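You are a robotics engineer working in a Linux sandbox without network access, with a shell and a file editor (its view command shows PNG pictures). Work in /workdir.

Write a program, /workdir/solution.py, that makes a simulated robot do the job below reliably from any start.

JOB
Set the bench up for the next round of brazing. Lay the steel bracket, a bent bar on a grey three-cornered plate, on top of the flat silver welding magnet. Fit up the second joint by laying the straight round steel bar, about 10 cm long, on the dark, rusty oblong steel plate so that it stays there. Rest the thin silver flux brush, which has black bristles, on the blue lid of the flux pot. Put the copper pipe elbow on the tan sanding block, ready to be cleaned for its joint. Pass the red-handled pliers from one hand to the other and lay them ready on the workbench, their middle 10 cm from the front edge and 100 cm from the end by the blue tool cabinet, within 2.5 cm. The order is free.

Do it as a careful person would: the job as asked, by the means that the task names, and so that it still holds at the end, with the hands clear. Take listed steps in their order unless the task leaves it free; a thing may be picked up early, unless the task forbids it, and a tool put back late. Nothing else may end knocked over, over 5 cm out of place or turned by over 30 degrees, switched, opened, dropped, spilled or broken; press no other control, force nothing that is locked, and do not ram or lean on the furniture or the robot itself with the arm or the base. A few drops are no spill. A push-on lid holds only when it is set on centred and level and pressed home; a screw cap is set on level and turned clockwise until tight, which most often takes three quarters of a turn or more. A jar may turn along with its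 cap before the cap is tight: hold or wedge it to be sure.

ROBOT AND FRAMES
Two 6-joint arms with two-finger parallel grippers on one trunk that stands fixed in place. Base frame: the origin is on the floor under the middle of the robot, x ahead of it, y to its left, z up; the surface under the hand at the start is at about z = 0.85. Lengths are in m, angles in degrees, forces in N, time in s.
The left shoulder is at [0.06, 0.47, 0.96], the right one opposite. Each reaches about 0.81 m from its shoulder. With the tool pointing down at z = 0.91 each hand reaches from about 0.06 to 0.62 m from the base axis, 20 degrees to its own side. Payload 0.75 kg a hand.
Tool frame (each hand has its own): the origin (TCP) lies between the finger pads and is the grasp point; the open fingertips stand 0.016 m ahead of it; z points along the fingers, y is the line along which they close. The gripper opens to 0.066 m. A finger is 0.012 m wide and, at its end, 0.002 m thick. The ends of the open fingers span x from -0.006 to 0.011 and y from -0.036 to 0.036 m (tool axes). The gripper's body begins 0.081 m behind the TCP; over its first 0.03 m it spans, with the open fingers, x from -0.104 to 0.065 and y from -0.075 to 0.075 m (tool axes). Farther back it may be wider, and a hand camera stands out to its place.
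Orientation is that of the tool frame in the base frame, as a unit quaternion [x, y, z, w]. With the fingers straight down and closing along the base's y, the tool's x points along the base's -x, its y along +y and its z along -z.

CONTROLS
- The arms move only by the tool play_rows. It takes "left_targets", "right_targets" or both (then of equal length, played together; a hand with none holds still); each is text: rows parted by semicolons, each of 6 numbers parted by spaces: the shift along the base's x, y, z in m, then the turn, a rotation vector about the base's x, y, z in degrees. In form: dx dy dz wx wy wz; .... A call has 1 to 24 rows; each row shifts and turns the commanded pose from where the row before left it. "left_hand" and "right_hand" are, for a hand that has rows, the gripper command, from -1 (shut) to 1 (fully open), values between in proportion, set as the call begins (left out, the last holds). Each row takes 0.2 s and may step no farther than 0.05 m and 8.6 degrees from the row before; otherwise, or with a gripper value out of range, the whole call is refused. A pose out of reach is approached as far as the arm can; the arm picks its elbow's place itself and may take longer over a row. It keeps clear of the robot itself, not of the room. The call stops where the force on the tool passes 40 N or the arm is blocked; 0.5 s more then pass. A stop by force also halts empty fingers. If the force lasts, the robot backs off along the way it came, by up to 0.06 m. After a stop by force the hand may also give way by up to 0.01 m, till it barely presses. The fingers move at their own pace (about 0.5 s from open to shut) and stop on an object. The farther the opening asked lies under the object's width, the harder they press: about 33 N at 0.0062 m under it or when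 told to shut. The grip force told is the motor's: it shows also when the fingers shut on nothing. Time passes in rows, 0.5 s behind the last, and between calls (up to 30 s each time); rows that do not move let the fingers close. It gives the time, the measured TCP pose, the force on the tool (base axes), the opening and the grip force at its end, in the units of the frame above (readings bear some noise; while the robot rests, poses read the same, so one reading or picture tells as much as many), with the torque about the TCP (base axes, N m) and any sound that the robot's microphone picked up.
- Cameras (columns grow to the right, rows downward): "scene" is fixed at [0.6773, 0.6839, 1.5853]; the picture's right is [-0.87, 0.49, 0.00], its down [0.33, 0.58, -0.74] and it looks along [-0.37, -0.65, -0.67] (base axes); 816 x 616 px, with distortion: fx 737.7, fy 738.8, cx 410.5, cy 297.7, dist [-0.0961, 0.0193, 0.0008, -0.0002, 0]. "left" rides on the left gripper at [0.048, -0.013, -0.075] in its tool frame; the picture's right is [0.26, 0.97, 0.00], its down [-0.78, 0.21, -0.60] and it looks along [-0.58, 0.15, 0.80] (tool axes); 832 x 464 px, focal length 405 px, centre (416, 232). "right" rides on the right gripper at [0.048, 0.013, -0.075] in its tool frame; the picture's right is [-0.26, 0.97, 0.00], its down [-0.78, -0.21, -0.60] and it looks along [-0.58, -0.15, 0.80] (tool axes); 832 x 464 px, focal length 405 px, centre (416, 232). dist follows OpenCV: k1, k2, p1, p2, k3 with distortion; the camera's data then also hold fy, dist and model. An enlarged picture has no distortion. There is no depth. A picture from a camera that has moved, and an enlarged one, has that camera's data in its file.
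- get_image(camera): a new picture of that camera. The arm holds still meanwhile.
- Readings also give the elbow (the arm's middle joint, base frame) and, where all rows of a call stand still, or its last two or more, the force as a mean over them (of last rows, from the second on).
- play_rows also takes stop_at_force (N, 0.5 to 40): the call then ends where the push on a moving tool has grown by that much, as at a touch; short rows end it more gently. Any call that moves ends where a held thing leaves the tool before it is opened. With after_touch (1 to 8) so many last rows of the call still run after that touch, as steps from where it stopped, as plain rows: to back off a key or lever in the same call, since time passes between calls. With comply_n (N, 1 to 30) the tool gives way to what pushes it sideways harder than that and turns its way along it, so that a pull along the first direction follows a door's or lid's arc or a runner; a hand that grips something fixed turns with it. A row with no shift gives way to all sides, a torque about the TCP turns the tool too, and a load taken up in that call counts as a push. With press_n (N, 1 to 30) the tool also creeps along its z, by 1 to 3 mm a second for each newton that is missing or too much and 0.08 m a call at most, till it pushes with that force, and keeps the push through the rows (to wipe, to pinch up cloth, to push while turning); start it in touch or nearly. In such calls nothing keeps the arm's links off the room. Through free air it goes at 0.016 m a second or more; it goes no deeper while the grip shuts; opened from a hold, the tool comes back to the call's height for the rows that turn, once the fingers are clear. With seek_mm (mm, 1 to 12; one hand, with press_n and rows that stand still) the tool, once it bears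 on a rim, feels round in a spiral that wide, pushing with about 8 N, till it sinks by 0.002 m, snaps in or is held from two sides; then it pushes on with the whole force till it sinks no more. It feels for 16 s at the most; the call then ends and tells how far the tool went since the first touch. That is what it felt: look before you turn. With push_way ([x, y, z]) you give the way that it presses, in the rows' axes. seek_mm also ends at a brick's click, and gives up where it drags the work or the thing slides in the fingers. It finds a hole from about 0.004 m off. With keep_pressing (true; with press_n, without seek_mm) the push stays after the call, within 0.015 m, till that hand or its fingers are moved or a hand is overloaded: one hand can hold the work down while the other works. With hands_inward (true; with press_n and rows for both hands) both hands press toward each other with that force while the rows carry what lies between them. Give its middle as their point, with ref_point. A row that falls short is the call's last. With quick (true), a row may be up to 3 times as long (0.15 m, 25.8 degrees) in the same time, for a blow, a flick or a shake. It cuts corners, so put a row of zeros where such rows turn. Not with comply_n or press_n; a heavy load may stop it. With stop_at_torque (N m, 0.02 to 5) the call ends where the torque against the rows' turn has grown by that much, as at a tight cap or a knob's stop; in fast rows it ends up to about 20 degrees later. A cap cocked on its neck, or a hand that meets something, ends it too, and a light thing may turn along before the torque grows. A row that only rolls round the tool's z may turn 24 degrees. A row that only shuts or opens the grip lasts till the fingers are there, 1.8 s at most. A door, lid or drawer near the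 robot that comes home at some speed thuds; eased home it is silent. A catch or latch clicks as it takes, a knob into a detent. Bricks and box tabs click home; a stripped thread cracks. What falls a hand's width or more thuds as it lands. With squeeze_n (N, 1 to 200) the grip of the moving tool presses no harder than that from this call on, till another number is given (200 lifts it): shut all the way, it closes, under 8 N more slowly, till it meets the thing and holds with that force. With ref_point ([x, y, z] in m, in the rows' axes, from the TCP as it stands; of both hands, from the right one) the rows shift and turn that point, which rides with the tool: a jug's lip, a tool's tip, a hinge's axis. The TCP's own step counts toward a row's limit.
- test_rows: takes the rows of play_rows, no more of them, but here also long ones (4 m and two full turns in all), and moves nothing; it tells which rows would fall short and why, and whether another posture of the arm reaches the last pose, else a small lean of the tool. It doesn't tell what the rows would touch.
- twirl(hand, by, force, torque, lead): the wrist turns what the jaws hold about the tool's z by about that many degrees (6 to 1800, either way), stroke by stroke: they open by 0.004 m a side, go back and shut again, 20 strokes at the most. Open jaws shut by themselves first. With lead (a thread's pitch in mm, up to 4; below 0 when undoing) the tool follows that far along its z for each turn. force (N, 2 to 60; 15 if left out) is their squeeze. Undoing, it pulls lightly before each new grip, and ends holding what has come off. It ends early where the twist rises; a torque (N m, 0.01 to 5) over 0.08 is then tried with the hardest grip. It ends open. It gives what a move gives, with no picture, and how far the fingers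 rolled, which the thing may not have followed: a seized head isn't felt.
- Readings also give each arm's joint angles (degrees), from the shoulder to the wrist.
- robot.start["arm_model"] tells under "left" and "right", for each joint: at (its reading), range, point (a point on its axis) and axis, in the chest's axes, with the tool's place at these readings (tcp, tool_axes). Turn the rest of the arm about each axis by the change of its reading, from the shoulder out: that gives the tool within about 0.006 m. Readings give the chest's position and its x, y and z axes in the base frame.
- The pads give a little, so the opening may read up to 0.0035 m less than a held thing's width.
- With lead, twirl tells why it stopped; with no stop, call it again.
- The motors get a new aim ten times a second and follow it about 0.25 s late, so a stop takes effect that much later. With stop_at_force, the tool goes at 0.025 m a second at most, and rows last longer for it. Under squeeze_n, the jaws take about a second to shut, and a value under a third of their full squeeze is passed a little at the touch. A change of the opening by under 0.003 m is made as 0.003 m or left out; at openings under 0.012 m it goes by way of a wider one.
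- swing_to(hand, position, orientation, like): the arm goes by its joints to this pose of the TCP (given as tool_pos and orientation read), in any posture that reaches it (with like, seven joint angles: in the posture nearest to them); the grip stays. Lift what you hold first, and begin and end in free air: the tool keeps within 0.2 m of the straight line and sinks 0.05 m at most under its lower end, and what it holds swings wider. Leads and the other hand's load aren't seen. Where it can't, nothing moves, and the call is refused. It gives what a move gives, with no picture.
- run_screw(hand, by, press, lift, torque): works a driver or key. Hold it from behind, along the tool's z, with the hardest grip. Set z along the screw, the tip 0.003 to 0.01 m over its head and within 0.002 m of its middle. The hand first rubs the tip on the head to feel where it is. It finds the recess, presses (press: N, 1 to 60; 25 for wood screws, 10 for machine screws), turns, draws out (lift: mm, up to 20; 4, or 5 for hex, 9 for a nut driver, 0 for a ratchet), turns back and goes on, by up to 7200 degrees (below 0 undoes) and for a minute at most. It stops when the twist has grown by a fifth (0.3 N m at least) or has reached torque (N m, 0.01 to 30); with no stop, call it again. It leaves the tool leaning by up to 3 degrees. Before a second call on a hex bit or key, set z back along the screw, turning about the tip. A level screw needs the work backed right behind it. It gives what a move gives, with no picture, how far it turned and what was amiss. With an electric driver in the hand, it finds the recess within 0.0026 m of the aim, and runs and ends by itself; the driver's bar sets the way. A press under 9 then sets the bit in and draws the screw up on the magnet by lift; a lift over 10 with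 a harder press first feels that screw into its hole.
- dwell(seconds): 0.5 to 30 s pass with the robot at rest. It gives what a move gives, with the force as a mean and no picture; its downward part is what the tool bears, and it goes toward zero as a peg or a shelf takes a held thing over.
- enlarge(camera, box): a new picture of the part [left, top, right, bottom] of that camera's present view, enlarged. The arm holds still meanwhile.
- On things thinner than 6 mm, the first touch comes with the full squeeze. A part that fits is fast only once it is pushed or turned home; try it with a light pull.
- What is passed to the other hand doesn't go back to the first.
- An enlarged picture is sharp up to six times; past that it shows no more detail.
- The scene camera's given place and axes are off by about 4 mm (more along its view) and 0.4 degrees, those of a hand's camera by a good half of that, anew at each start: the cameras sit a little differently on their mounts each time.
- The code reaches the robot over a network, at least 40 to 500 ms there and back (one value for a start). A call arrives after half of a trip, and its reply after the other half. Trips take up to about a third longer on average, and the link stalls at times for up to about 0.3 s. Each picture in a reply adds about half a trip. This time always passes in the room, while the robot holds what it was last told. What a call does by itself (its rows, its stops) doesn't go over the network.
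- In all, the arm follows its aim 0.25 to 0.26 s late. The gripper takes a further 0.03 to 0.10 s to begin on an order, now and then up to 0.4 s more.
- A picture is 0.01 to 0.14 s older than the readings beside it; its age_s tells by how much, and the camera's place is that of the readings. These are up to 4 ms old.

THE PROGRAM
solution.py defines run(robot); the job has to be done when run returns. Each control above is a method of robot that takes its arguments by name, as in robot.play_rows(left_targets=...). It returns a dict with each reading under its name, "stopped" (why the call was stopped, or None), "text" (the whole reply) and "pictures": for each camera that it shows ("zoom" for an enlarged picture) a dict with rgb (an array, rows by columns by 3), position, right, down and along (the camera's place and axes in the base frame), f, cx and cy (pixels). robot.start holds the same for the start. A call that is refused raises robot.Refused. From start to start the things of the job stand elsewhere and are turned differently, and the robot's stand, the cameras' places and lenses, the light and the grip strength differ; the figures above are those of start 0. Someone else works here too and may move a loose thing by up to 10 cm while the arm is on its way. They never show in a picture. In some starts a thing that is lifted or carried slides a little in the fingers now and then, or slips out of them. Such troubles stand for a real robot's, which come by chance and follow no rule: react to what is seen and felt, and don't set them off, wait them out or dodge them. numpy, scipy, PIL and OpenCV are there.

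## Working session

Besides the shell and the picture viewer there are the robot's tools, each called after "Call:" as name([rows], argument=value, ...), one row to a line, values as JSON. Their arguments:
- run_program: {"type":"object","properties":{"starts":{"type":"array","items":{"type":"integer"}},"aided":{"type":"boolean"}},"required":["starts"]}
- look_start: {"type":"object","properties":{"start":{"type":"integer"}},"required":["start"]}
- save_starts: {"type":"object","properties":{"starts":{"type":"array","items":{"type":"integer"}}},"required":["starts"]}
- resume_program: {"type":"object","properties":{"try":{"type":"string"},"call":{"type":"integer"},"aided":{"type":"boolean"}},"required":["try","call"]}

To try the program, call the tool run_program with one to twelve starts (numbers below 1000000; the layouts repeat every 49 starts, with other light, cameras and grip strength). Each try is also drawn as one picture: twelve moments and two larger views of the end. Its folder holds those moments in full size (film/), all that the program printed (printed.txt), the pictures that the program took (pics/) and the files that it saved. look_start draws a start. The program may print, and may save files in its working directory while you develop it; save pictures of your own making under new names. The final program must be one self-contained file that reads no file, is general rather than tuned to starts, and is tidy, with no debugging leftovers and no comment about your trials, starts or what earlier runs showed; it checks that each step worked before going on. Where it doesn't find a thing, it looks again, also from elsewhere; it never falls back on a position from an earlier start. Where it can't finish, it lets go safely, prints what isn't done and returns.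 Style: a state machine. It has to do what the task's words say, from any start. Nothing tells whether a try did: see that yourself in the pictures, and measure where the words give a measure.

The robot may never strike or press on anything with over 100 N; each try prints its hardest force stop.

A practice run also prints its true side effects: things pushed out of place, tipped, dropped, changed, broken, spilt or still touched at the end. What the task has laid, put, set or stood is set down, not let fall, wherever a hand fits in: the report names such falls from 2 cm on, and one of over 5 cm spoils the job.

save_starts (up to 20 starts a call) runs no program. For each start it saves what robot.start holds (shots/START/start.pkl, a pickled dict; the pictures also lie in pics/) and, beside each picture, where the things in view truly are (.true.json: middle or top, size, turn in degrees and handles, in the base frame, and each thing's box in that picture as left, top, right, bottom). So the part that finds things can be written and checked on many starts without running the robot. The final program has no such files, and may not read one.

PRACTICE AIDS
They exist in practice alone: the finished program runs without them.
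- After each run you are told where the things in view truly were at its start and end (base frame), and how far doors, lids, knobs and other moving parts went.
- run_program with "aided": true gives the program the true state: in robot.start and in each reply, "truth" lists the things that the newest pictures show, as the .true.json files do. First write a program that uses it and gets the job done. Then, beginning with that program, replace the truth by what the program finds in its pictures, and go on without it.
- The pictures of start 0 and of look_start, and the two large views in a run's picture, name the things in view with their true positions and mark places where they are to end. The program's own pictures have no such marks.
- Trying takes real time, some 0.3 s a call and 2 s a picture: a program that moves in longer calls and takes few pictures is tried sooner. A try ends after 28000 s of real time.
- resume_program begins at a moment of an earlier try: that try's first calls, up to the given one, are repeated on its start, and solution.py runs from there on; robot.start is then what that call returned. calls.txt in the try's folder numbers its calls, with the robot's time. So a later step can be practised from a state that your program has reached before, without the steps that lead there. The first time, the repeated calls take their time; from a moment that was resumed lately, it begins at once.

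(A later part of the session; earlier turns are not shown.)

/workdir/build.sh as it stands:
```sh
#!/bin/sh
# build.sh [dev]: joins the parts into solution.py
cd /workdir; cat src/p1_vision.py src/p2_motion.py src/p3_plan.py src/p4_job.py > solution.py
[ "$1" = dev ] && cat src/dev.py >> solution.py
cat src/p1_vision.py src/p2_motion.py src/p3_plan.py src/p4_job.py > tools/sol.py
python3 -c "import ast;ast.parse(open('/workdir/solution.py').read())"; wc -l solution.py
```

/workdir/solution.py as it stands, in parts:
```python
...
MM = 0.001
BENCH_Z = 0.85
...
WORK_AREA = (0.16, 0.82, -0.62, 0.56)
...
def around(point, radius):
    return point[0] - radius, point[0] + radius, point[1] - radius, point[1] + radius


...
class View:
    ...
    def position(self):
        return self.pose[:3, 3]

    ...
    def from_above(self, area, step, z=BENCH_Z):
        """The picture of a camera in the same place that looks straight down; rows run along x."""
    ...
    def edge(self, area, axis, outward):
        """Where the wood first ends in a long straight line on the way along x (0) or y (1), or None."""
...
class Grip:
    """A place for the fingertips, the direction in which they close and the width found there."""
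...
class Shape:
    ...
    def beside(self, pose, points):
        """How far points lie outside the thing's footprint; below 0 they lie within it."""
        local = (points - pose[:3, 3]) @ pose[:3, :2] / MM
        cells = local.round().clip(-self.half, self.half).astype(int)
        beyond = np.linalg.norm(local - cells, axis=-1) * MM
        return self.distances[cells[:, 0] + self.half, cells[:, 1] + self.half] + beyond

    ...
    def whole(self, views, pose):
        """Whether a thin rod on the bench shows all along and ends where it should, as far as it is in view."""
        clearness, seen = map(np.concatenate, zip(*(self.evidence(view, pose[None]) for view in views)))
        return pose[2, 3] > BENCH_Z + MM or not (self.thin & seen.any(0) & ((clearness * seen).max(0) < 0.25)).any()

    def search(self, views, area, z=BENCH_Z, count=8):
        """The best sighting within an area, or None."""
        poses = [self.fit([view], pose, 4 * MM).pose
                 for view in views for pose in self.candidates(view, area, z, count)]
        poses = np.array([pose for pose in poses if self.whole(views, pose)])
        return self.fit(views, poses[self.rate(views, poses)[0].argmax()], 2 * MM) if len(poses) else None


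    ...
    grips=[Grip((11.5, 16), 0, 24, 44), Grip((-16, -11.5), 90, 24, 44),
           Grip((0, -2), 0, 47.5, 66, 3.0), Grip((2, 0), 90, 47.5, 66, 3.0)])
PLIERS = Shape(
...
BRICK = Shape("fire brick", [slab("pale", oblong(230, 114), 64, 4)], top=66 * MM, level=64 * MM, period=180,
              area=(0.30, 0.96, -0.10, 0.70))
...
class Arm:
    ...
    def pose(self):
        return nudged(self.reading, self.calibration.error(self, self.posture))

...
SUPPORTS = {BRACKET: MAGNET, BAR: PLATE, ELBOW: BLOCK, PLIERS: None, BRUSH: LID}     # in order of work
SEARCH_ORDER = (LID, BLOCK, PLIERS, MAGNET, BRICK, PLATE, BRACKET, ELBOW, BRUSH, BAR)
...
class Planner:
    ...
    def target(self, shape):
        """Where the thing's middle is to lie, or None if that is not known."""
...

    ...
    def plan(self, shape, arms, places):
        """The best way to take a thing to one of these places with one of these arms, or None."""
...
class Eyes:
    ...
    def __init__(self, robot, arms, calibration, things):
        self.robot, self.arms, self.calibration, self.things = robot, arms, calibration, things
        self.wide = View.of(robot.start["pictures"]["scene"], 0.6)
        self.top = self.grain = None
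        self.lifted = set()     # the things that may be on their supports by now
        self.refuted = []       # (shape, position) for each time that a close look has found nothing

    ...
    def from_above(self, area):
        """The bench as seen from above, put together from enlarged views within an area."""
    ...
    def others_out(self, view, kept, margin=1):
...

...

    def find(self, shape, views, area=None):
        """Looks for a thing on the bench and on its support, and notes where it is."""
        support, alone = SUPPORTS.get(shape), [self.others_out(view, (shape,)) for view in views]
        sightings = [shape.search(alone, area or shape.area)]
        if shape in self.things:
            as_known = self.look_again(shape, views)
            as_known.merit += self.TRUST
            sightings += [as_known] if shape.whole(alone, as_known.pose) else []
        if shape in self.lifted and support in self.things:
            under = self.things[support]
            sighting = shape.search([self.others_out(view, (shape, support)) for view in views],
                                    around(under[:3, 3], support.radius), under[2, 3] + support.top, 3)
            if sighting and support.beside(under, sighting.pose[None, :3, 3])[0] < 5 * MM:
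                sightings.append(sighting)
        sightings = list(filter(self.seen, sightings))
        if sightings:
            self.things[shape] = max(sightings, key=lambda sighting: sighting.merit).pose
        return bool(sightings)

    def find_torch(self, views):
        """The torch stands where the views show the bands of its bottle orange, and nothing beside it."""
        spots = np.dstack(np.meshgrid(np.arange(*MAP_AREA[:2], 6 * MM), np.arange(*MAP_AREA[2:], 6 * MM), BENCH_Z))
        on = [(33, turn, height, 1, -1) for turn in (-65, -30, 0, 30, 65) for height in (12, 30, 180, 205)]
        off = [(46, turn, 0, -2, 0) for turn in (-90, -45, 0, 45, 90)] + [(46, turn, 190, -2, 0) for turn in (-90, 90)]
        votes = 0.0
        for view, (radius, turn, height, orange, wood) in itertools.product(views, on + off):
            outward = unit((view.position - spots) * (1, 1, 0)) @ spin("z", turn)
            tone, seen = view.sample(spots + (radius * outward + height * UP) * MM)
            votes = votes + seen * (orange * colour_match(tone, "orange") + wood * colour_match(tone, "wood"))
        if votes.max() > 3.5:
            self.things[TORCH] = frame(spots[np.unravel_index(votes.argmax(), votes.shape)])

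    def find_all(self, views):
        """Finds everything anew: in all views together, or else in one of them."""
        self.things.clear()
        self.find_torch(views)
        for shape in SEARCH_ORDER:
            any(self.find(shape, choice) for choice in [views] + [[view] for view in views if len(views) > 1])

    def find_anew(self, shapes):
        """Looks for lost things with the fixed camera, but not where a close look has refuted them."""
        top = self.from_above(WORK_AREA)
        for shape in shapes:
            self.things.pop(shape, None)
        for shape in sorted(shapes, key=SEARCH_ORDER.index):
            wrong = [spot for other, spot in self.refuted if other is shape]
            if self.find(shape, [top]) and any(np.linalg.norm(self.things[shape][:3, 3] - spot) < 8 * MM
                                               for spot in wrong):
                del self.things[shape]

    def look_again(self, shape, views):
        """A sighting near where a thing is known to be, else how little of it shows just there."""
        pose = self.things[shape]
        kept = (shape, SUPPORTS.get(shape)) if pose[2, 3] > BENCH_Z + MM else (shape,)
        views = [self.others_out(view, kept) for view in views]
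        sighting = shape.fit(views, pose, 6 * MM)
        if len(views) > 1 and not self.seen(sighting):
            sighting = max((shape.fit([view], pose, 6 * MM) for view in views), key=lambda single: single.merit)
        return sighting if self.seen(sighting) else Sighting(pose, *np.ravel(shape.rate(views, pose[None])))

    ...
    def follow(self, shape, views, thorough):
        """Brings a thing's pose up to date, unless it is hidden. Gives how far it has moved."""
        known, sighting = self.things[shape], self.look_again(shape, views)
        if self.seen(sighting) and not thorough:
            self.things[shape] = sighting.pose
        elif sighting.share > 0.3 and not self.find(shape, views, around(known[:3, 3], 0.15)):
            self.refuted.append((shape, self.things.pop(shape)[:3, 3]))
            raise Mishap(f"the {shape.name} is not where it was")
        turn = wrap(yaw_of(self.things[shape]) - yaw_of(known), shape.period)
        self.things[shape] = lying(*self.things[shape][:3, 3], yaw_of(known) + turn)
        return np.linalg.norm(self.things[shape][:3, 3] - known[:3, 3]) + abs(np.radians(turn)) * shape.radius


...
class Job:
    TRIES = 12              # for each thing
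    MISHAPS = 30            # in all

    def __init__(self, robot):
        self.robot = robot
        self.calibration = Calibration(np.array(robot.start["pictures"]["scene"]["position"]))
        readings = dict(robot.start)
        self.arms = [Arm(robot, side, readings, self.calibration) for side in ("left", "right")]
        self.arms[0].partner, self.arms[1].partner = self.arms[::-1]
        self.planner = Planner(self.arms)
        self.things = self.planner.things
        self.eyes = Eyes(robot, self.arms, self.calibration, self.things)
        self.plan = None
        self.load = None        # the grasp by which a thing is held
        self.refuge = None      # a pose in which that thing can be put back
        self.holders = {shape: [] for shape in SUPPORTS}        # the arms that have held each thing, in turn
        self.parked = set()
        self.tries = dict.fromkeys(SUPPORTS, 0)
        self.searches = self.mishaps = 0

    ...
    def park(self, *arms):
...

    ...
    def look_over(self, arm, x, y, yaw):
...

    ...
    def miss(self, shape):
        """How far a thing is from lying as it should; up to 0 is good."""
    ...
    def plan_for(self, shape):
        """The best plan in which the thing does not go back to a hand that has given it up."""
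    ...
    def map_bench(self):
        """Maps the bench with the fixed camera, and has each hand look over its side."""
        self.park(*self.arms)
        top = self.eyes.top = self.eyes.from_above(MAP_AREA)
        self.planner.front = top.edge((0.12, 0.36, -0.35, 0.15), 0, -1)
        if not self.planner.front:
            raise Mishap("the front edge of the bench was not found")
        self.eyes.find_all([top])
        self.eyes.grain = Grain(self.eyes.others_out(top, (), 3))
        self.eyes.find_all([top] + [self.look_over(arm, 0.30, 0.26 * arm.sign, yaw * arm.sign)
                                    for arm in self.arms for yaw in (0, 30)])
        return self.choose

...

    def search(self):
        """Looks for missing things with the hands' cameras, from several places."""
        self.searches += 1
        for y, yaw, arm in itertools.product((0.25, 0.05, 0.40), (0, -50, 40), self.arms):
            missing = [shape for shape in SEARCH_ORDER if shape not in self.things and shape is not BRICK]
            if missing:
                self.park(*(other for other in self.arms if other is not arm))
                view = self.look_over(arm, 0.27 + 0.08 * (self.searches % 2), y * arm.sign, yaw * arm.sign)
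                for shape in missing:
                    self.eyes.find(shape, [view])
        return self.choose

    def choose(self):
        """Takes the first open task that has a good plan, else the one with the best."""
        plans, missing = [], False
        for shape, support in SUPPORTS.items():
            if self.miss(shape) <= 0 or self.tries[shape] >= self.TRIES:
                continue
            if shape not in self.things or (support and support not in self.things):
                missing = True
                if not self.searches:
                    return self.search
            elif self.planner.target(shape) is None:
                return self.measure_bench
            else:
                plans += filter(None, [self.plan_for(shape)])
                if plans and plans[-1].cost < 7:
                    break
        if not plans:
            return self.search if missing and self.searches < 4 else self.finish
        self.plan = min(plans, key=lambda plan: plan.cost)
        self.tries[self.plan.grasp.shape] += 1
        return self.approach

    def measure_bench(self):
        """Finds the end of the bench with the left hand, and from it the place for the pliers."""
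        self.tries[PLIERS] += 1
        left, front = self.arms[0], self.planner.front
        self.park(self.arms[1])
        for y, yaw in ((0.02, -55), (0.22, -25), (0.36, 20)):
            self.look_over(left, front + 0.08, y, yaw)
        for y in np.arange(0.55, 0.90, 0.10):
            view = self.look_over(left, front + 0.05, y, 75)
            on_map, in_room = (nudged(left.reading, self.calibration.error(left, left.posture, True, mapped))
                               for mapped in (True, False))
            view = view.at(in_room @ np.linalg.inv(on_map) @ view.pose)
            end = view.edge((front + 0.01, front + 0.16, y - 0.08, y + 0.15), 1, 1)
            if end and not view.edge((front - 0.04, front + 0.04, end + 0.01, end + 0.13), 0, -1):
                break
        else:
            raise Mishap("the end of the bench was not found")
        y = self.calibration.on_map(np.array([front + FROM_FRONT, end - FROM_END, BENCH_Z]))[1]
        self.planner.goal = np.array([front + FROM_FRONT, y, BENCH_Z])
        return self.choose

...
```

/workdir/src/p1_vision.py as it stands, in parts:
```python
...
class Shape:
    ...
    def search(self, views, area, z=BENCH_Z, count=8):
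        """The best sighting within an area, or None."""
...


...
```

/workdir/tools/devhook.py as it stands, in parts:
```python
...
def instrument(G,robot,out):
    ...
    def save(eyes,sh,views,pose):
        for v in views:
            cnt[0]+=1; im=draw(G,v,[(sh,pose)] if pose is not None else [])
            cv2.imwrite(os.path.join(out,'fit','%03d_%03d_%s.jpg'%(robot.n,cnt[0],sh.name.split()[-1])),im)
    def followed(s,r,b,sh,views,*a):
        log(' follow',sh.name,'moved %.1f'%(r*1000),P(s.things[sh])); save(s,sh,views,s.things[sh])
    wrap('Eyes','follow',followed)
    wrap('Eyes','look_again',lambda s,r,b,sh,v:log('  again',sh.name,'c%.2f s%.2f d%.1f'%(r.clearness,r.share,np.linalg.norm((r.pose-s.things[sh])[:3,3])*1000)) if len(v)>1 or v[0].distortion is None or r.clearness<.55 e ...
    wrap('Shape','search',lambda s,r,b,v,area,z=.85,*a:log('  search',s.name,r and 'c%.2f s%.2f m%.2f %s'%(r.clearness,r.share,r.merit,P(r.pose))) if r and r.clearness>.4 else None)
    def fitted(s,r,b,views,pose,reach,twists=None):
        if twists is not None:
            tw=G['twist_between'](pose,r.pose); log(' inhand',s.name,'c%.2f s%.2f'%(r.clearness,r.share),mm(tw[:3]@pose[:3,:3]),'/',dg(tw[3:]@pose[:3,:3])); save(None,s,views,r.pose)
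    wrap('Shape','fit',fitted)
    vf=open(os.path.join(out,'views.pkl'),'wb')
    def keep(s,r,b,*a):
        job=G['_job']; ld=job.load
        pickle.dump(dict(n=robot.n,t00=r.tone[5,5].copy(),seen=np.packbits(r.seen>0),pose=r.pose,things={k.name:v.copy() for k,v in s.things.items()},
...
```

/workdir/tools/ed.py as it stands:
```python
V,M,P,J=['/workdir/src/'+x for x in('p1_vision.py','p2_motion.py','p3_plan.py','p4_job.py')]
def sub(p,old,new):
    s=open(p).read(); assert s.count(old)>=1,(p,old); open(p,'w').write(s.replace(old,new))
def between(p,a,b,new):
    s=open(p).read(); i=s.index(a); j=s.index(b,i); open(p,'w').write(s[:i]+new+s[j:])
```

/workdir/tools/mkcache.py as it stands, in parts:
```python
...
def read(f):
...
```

```bash
cd /workdir && cat > tools/slips.py <<'E'
import glob,re,collections
n=collections.Counter()
for f in sorted(glob.glob('runs/0[12]*/log.txt')):
    if int(f[5:8])<17: continue
    plans={}; cur=None; grip=''; st=''; k=0
    for l in open(f):
        m=re.search(r'plan (\D+?) ([\d.]+) (\w g\d t\S+ l\S+ o\d+) > (None|\w g\d t\S+)',l)
        if m: plans[m[1]]=m[3]+' > '+m[4]
        m=re.search(r'== (\w+)',l)
        if m: st=m[1]
        m=re.search(r'follow (\D+?) moved',l)
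        if m and st=='pick': cur=m[1]
        m=re.search(r'grip (\w) 0 -> (\S+) (\S+)',l)
        if m and st in('pick','hand_over'): grip=m[0]; n[cur,st]+=1; k+=1
        if 'MISHAP' in l and ('left the tool' in l or 'slipped' in l or 'shifted' in l): print(f[5:-8],st,'#%d'%k,cur,plans.get(cur),grip,re.sub(r'.*MISHAP (the \w+ arm stopped: stopped in )?','',l)[:40].strip())
print(n)
E
python3 tools/slips.py; for s in 85; do grep -n "left the tool" -B14 runs/025_start85/calls.txt | cut -c1-160 | head -30; done
```

```text
017_start19 hand_over #3 pliers r g2 t-24 l0 o66 > l g3 t42 grip r 0 -> 54.2 32.7 row 9 (right hand): the held thing left
017_start19 pick #4 pliers r g2 t-24 l0 o66 > l g3 t42 grip r 0 -> 54.2 33.2 row 8 (right hand): the held thing left
017_start19 hand_over #5 pliers r g2 t-24 l0 o66 > l g3 t42 grip r 0 -> 54.2 33.2 row 8 (right hand): the held thing left
017_start9 hand_over #4 pliers r g3 t-24 l0 o66 > l g2 t42 grip r 0 -> 47.5 32.4 row 9 (right hand): the held thing left
018_start12 pick #9 pliers r g3 t-24 l0 o66 > l g2 t49 grip r 0 -> 48.0 32.1 row 7 (right hand): the held thing left
019_start15 recover #10 flux brush r g0 t-34 l0 o26 > None grip r 0 -> 5.6 30.3 row 13 (right hand): the held thing left
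019_start19 deliver #1 bracket r g0 t34 l0 o24 > None grip r 0 -> 5.3 33.4 row 4 (right hand): the held thing left
019_start21 pick #1 bracket r g0 t34 l0 o24 > None grip r 0 -> 5.4 28.9 row 11 (right hand): the held thing left
019_start30 deliver #4 pliers r g3 t24 l0 o66 > None grip r 0 -> 47.7 33.2 row 14 (right hand): the held thing left
019_start32 pick #1 bracket r g0 t12 l0 o24 > None grip r 0 -> 5.3 26.2 row 11 (right hand): the held thing left
019_start32 pick #3 round bar l g0 t0 l0 o26 > None grip l 0 -> 5.0 25.7 row 8 (left hand): the held thing left t
020_start37 hand_over #6 pliers r g1 t-24 l0 o66 > l g4 t49 grip l 0 -> 43.9 32.8 row 3 (left hand): the held thing left t
020_start37 recover #6 pliers r g1 t-24 l0 o66 > l g4 t49 grip l 0 -> 43.9 32.8 the pliers has slipped
020_start37 recover #6 pliers r g1 t-24 l0 o66 > l g4 t49 grip l 0 -> 43.9 32.8 the pliers has slipped
020_start37 recover #6 pliers r g1 t-24 l0 o66 > l g4 t49 grip l 0 -> 43.9 32.8 the pliers has slipped
020_start37 recover #6 pliers r g1 t-24 l0 o66 > l g4 t49 grip l 0 -> 43.9 32.8 the pliers has slipped
020_start37 recover #6 pliers r g1 t-24 l0 o66 > l g4 t49 grip l 0 -> 43.9 32.8 the pliers has slipped
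020_start37 recover #6 pliers r g1 t-24 l0 o66 > l g4 t49 grip l 0 -> 43.9 32.8 the pliers has slipped
020_start37 recover #6 pliers r g1 t-24 l0 o66 > l g4 t49 grip l 0 -> 43.9 32.8 the pliers has slipped
020_start37 recover #6 pliers r g1 t-24 l0 o66 > l g4 t49 grip l 0 -> 43.9 32.8 the pliers has slipped
020_start37 recover #6 pliers r g1 t-24 l0 o66 > l g4 t49 grip l 0 -> 43.9 32.8 the pliers has slipped
020_start37 recover #6 pliers r g1 t-24 l0 o66 > l g4 t49 grip l 0 -> 43.9 32.8 the pliers has slipped
020_start37 recover #6 pliers r g1 t-24 l0 o66 > l g4 t49 grip l 0 -> 43.9 32.8 the pliers has slipped
020_start37 recover #6 pliers r g1 t-24 l0 o66 > l g4 t49 grip l 0 -> 43.9 32.8 the pliers has slipped
020_start37 recover #6 pliers r g1 t-24 l0 o66 > l g4 t49 grip l 0 -> 43.9 32.8 the pliers has slipped
020_start37 recover #6 pliers r g1 t-24 l0 o66 > l g4 t49 grip l 0 -> 43.9 32.8 the pliers has slipped
020_start37 recover #6 pliers r g1 t-24 l0 o66 > l g4 t49 grip l 0 -> 43.9 32.8 the pliers has slipped
020_start37 recover #6 pliers r g1 t-24 l0 o66 > l g4 t49 grip l 0 -> 43.9 32.8 the pliers has slipped
020_start37 recover #6 pliers r g1 t-24 l0 o66 > l g4 t49 grip l 0 -> 43.9 32.8 the pliers has slipped
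020_start37 recover #6 pliers r g1 t-24 l0 o66 > l g4 t49 grip l 0 -> 43.9 32.8 the pliers has slipped
020_start37 recover #6 pliers r g1 t-24 l0 o66 > l g4 t49 grip l 0 -> 43.9 32.8 the pliers has slipped
020_start37 recover #6 pliers r g1 t-24 l0 o66 > l g4 t49 grip l 0 -> 43.9 32.8 the pliers has slipped
020_start37 recover #6 pliers r g1 t-24 l0 o66 > l g4 t49 grip l 0 -> 43.9 32.8 the pliers has slipped
020_start37 recover #6 pliers r g1 t-24 l0 o66 > l g4 t49 grip l 0 -> 43.9 32.8 the pliers has slipped
020_start37 recover #6 pliers r g1 t-24 l0 o66 > l g4 t49 grip l 0 -> 43.9 32.8 the pliers has slipped
020_start37 recover #6 pliers r g1 t-24 l0 o66 > l g4 t49 grip l 0 -> 43.9 32.8 the pliers has slipped
020_start37 recover #6 pliers r g1 t-24 l0 o66 > l g4 t49 grip l 0 -> 43.9 32.8 the pliers has slipped
020_start37 recover #6 pliers r g1 t-24 l0 o66 > l g4 t49 grip l 0 -> 43.9 32.8 the pliers has slipped
020_start37 recover #6 pliers r g1 t-24 l0 o66 > l g4 t49 grip l 0 -> 43.9 32.8 the pliers has slipped
020_start37 recover #6 pliers r g1 t-24 l0 o66 > l g4 t49 grip l 0 -> 43.9 32.8 the pliers has slipped
020_start37 finish #6 pliers r g1 t-24 l0 o66 > l g4 t49 grip l 0 -> 43.9 32.8 the pliers has slipped
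020_start37 finish #6 pliers r g1 t-24 l0 o66 > l g4 t49 grip l 0 -> 43.9 32.8 the pliers has slipped
020_start37 finish #6 pliers r g1 t-24 l0 o66 > l g4 t49 grip l 0 -> 43.9 32.8 the pliers has slipped
020_start38 pick #5 bracket r g0 t42 l0 o24 > None grip r 0 -> 5.6 21.6 row 8 (right hand): the held thing left
020_start9 pick #1 bracket r g0 t24 l0 o24 > None grip r 0 -> 5.7 32.5 row 12 (right hand): the held thing left
021_start59 hand_over #3 pliers r g2 t34 l0 o66 > l g3 t-34 grip r 0 -> 54.8 20.0 the pliers has shifted in the right hand
021_start59 set_down #4 bracket r g0 t42 l0 o24 > None grip r 0 -> 5.6 19.5 row 1 (right hand): the held thing left
021_start61 pick #2 round bar l g0 t0 l0 o26 > None grip l 0 -> 4.9 33.1 row 8 (left hand): the held thing left t
021_start72 deliver #2 copper elbow l g1 t34 l0 o44 > None grip l 0 -> 23.3 33.0 row 3 (left hand): the held thing left t
023_start66 pick #3 pliers r g2 t-24 l0 o66 > l g3 t42 grip r 0 -> 54.8 31.1 row 15 (right hand): the held thing left
023_start69 pick #6 pliers r g0 t12 l0 o66 > None grip r 0 -> 50.8 33.4 row 9 (right hand): the held thing left
028_start117 hand_over #3 pliers r g2 t34 l0 o66 > l g3 t-34 grip r 0 -> 54.6 22.0 row 12 (right hand): the held thing left
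028_start117 pick #4 pliers r g3 t-24 l0 o66 > l g2 t42 grip r 0 -> 48.2 22.1 row 8 (right hand): the held thing left
028_start126 deliver #2 round bar l g0 t0 l0 o26 > None grip l 0 -> 5.1 30.0 row 9 (left hand): the held thing left t
Counter({('pliers', 'pick'): 108, ('copper elbow', 'pick'): 106, ('bracket', 'pick'): 94, ('flux brush', 'pick'): 91, ('round bar', 'pick'): 83, ('pliers', 'hand_over'): 83})
```

```bash
cd /workdir && python3 - <<'E'
import sys; sys.path.insert(0,'tools')
from ed import *
sub(V,"Grip((0, -2), 0, 47.5, 66, 3.0), Grip((2, 0), 90, 47.5, 66, 3.0)","Grip((0, -2), 0, 46, 66, 3.0), Grip((2, 0), 90, 46, 66, 3.0)")
sub(V,'''    def search(self, views, area, z=BENCH_Z, count=8):
        """The best sighting within an area, or None."""
''','''    def search(self, views, area, allowed, z=BENCH_Z, count=8):
        """The best sighting within an area and at an allowed position, or None."""
''')
sub(V,"poses = np.array([pose for pose in poses if self.whole(views, pose)])","poses = np.array([pose for pose in poses if allowed(pose[:3, 3]) and self.whole(views, pose)])")
s=open(J).read()
a=s.index("    def find(self, shape, views, area=None):"); b=s.index("    def find_torch(")
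s=s[:a]+'''    def sure(self, sighting):
        return sighting.clearness > self.CLEAR + 0.05 and sighting.share > 0.7

    def sightings(self, shape, views, area=None):
        """Sightings on the bench, where the thing was, and on its support.

        Unless an area is named for it, none is taken at which a close look has found nothing.
        """
        wrong = [spot for other, spot in self.refuted if other is shape and not area]

        def on_bench(position):
            return position[0] > self.front + 8 * MM and all(np.linalg.norm(position - spot) > 8 * MM for spot in wrong)

        support, alone = SUPPORTS.get(shape), [self.others_out(view, (shape,)) for view in views]
        sightings = [shape.search(alone, area or shape.area, on_bench)]
        if shape in self.things:
            as_known = self.look_again(shape, views)
            as_known.merit += self.TRUST
            sightings += [as_known] if shape.whole(alone, as_known.pose) else []
        if shape in self.lifted and support in self.things:
            under = self.things[support]
            sightings.append(shape.search(
                [self.others_out(view, (shape, support)) for view in views], around(under[:3, 3], support.radius),
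                lambda position: support.beside(under, position[None])[0] < 5 * MM, under[2, 3] + support.top, 3))
        return list(filter(self.seen, sightings))

    def note(self, shape, sightings):
        """Takes the best sighting for where the thing is. Tells whether there was one."""
        if sightings:
            self.things[shape] = max(sightings, key=lambda sighting: sighting.merit).pose
        return bool(sightings)

'''+s[b:]
a=s.index("    def find_all("); b=s.index("    def look_again(")
s=s[:a]+'''    def find_all(self, views):
        """Finds everything anew: in all views together, or else in the one that shows it best."""
        self.things.clear()
        self.find_torch(views)
        for shape in SEARCH_ORDER:
            if not self.note(shape, self.sightings(shape, views)) and len(views) > 1:
                self.note(shape, [sighting for view in views for sighting in self.sightings(shape, [view])])

    def find_anew(self, shapes):
        """Looks for lost things with the fixed camera."""
        top = self.from_above(WORK_AREA)
        for shape in shapes:
            self.things.pop(shape, None)
        for shape in sorted(shapes, key=SEARCH_ORDER.index):
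            self.note(shape, self.sightings(shape, [top]))

'''+s[b:]
a=s.index("    def search(self):"); b=s.index("    def measure_bench(")
s=s[:a]+'''    def search(self):
        """Looks for missing and doubted things with the hands' cameras, from place to place till they are sure."""
        self.searches += 1
        sought = {shape: [] for shape in SEARCH_ORDER
                  if shape in self.doubted or (shape not in self.things and shape is not BRICK)}
        for y, yaw, arm in itertools.product((0.25, 0.05, 0.40), (0, -50, 40), self.arms):
            if not sought:
                return self.choose
            self.park(arm.partner)
            view = self.look_over(arm, 0.27 + 0.08 * (self.searches % 2), y * arm.sign, yaw * arm.sign)
            for shape in list(sought):
                sought[shape] += self.eyes.sightings(shape, [view])
                if self.eyes.note(shape, list(filter(self.eyes.sure, sought[shape]))):
                    del sought[shape]
        if not all([self.eyes.note(shape, sightings) for shape, sightings in sought.items()]):
            self.eyes.refuted.clear()
        return self.choose

    def choose(self):
        """Takes the first open task that has a good plan, else the one with the best."""
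        plans, missing, self.doubted = [], False, set()
        for shape, support in SUPPORTS.items():
            if self.miss(shape) <= 0 or self.tries[shape] >= self.TRIES:
                continue
            if shape not in self.things or (support and support not in self.things):
                missing = True
                if not self.searches:
                    return self.search
            elif self.planner.target(shape) is None:
                return self.measure_bench
            elif plan := self.plan_for(shape):
                plans.append(plan)
                if plan.cost < 7:
                    break
            else:
                self.doubted |= {shape, support}
        if not plans:
            return self.search if (missing or self.doubted) and self.searches < self.SEARCHES else self.finish
        self.plan = min(plans, key=lambda plan: plan.cost)
        self.tries[self.plan.grasp.shape] += 1
        return self.approach

'''+s[b:]
open(J,'w').write(s)
sub(J,"        self.top = self.grain = None\n","        self.top = self.grain = self.front = None\n")
sub(J,"""        elif sighting.share > 0.3 and not self.find(shape, views, around(known[:3, 3], 0.15)):
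""","""        elif sighting.share > 0.3 and not self.note(shape, self.sightings(shape, views, around(known[:3, 3], 0.15))):
""")
sub(J,"""    MISHAPS = 30            # in all
""","""    SEARCHES = 6
    MISHAPS = 30
""")
sub(J,"""        self.parked = set()
""","""        self.parked = set()
        self.doubted = set()    # things that may be mis-seen, since there is no plan for them
""")
sub(J,"self.planner.front = top.edge(","self.planner.front = self.eyes.front = top.edge(")
E
sed -i "s/wrap('Shape','search',lambda s,r,b,v,area,z=.85,\*a:/wrap('Shape','search',lambda s,r,b,*a:/" tools/devhook.py
./build.sh dev; awk 'length>120{print FILENAME": "FNR": "length}' solution.py; grep -n "\.find(" solution.py; cat src/dev.py; time python3 tools/devhook.py runs/028_start96 80; grep -v "reg doubt\|learn\|again" /tmp/rp/log.txt | head -40
```

```text
1918 solution.py


# ---- dev hook ----
import pickle as _pickle, time as _time, os as _os, sys as _sys
_sys.path.insert(0, '/workdir/tools')
import devhook as _devhook
_plain_run = run
def run(robot):
    _devhook.run(globals(), _plain_run, robot)
replay ends at 63: get_image
0| == map_bench t=0 cpu=0
12|  edge 0.21
12|   search flux pot c0.82 s1.00 m0.52 (417.6 49.3 0.0 y1)
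12|   search sanding block c0.77 s0.97 m0.46 (536.4 33.7 0.0 y137)
12|   search pliers c0.76 s1.00 m0.46 (301.2 -214.1 0.0 y0)
12|   search welding magnet c0.81 s1.00 m0.51 (479.8 -112.1 0.0 y-90)
12|   search fire brick c0.68 s0.74 m0.29 (676.4 287.6 0.0 y94)
12|   search steel plate c0.77 s1.00 m0.47 (388.4 252.1 0.0 y142)
12|   search bracket c0.59 s1.00 m0.29 (299.3 -107.0 0.0 y-34)
12|   search copper elbow c0.79 s1.00 m0.49 (555.0 260.5 0.0 y-122)
12|   search flux brush c0.77 s1.00 m0.47 (253.6 104.2 0.0 y82)
20|   search flux pot c0.82 s1.00 m0.53 (417.0 49.3 0.0 y9)
20|   search sanding block c0.77 s0.97 m0.46 (536.4 33.7 0.0 y137)
20|   search pliers c0.79 s1.00 m0.53 (300.2 -214.4 0.0 y0)
20|   search welding magnet c0.81 s1.00 m0.54 (479.6 -112.4 0.0 y-90)
20|   search fire brick c0.51 s1.00 m0.26 (673.7 288.0 0.0 y95)
20|   search steel plate c0.78 s1.00 m0.62 (388.1 252.6 0.0 y142)
20|   search bracket c0.58 s1.00 m0.30 (298.8 -107.3 0.0 y-35)
20|   search copper elbow c0.68 s1.00 m0.46 (552.1 262.4 0.0 y-122)
20|   search flux brush c0.77 s1.00 m0.47 (253.6 104.2 0.0 y82)
20|   search round bar c0.73 s0.29 m0.13 (337.4 97.4 0.0 y109)
20|   search round bar c0.65 s0.09 m0.03 (341.2 95.8 0.0 y109)
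20|   search round bar c0.80 s0.09 m0.04 (296.9 -237.7 0.0 y47)
20| front 0.21
20| == choose t=34 cpu=56
20| plan bracket 4.8 r g0 t24 l0 o24 > None (471.6 -115.4 21.0 y-90)
20| == approach t=34 cpu=57
24|   search bracket c0.64 s0.94 m0.32 (298.9 -106.3 0.0 y-35)
24|  follow bracket moved 1.5 (298.9 -106.2 0.0 y-35)
24| == pick t=71 cpu=58
27|  follow bracket moved 4.8 (301.1 -109.0 0.0 y-36)
35|  touch r off 0.6 0.0 -2.7 / 0.2 0.2 -0.2 F [7.9, 4.9, 13.4] calls 8
37|  grip r 0 -> 5.2 30.3
37|  feel r -2.7 moved 0.0 0.0 2.2
38| == deliver t=90 cpu=59
43|   search welding magnet c0.82 s0.76 m0.39 (480.5 -111.6 0.0 y-90)
43|  follow welding magnet moved 1.7 (480.6 -111.5 0.0 y-90)
43| == set_down t=96 cpu=61
52|  touch r off 3.3 0.0 -0.2 / 0.8 -0.6 -0.5 F [11.0, 7.1, 14.0] calls 9
56| == inspect t=114 cpu=61
real	1m8.786s
user	1m5.721s
sys	0m0.725s
```

```bash
cd /workdir && python3 - <<'E'
import sys; sys.path.insert(0,'tools')
from ed import *
s=open(J).read()
a=s.index("    def sightings(self"); b=s.index("        support, alone = SUPPORTS.get(shape)")
s=s[:a]+'''    def unrefuted(self, shape, position):
        return all(np.linalg.norm(position - spot) > 8 * MM for other, spot in self.refuted if other is shape)

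    def sightings(self, shape, views, area=None):
        """Sightings on the bench (with no area named, not at a refuted spot), where it was and on its support."""
        def on_bench(position):
            return position[0] > self.front + 8 * MM and (area or self.unrefuted(shape, position))

'''+s[b:]
open(J,'w').write(s)
sub(J,'''        """Looks for lost things with the fixed camera."""''','''        """Looks for lost things with the fixed camera, but not where a close look has refuted them."""''')
sub(J,"""            self.note(shape, self.sightings(shape, [top]))
""","""            self.note(shape, [sighting for sighting in self.sightings(shape, [top])
                              if self.unrefuted(shape, sighting.pose[:3, 3])])
""")
E
./build.sh dev; awk 'length>120{print FILENAME": "FNR": "length}' solution.py
```

```text
1917 solution.py
```

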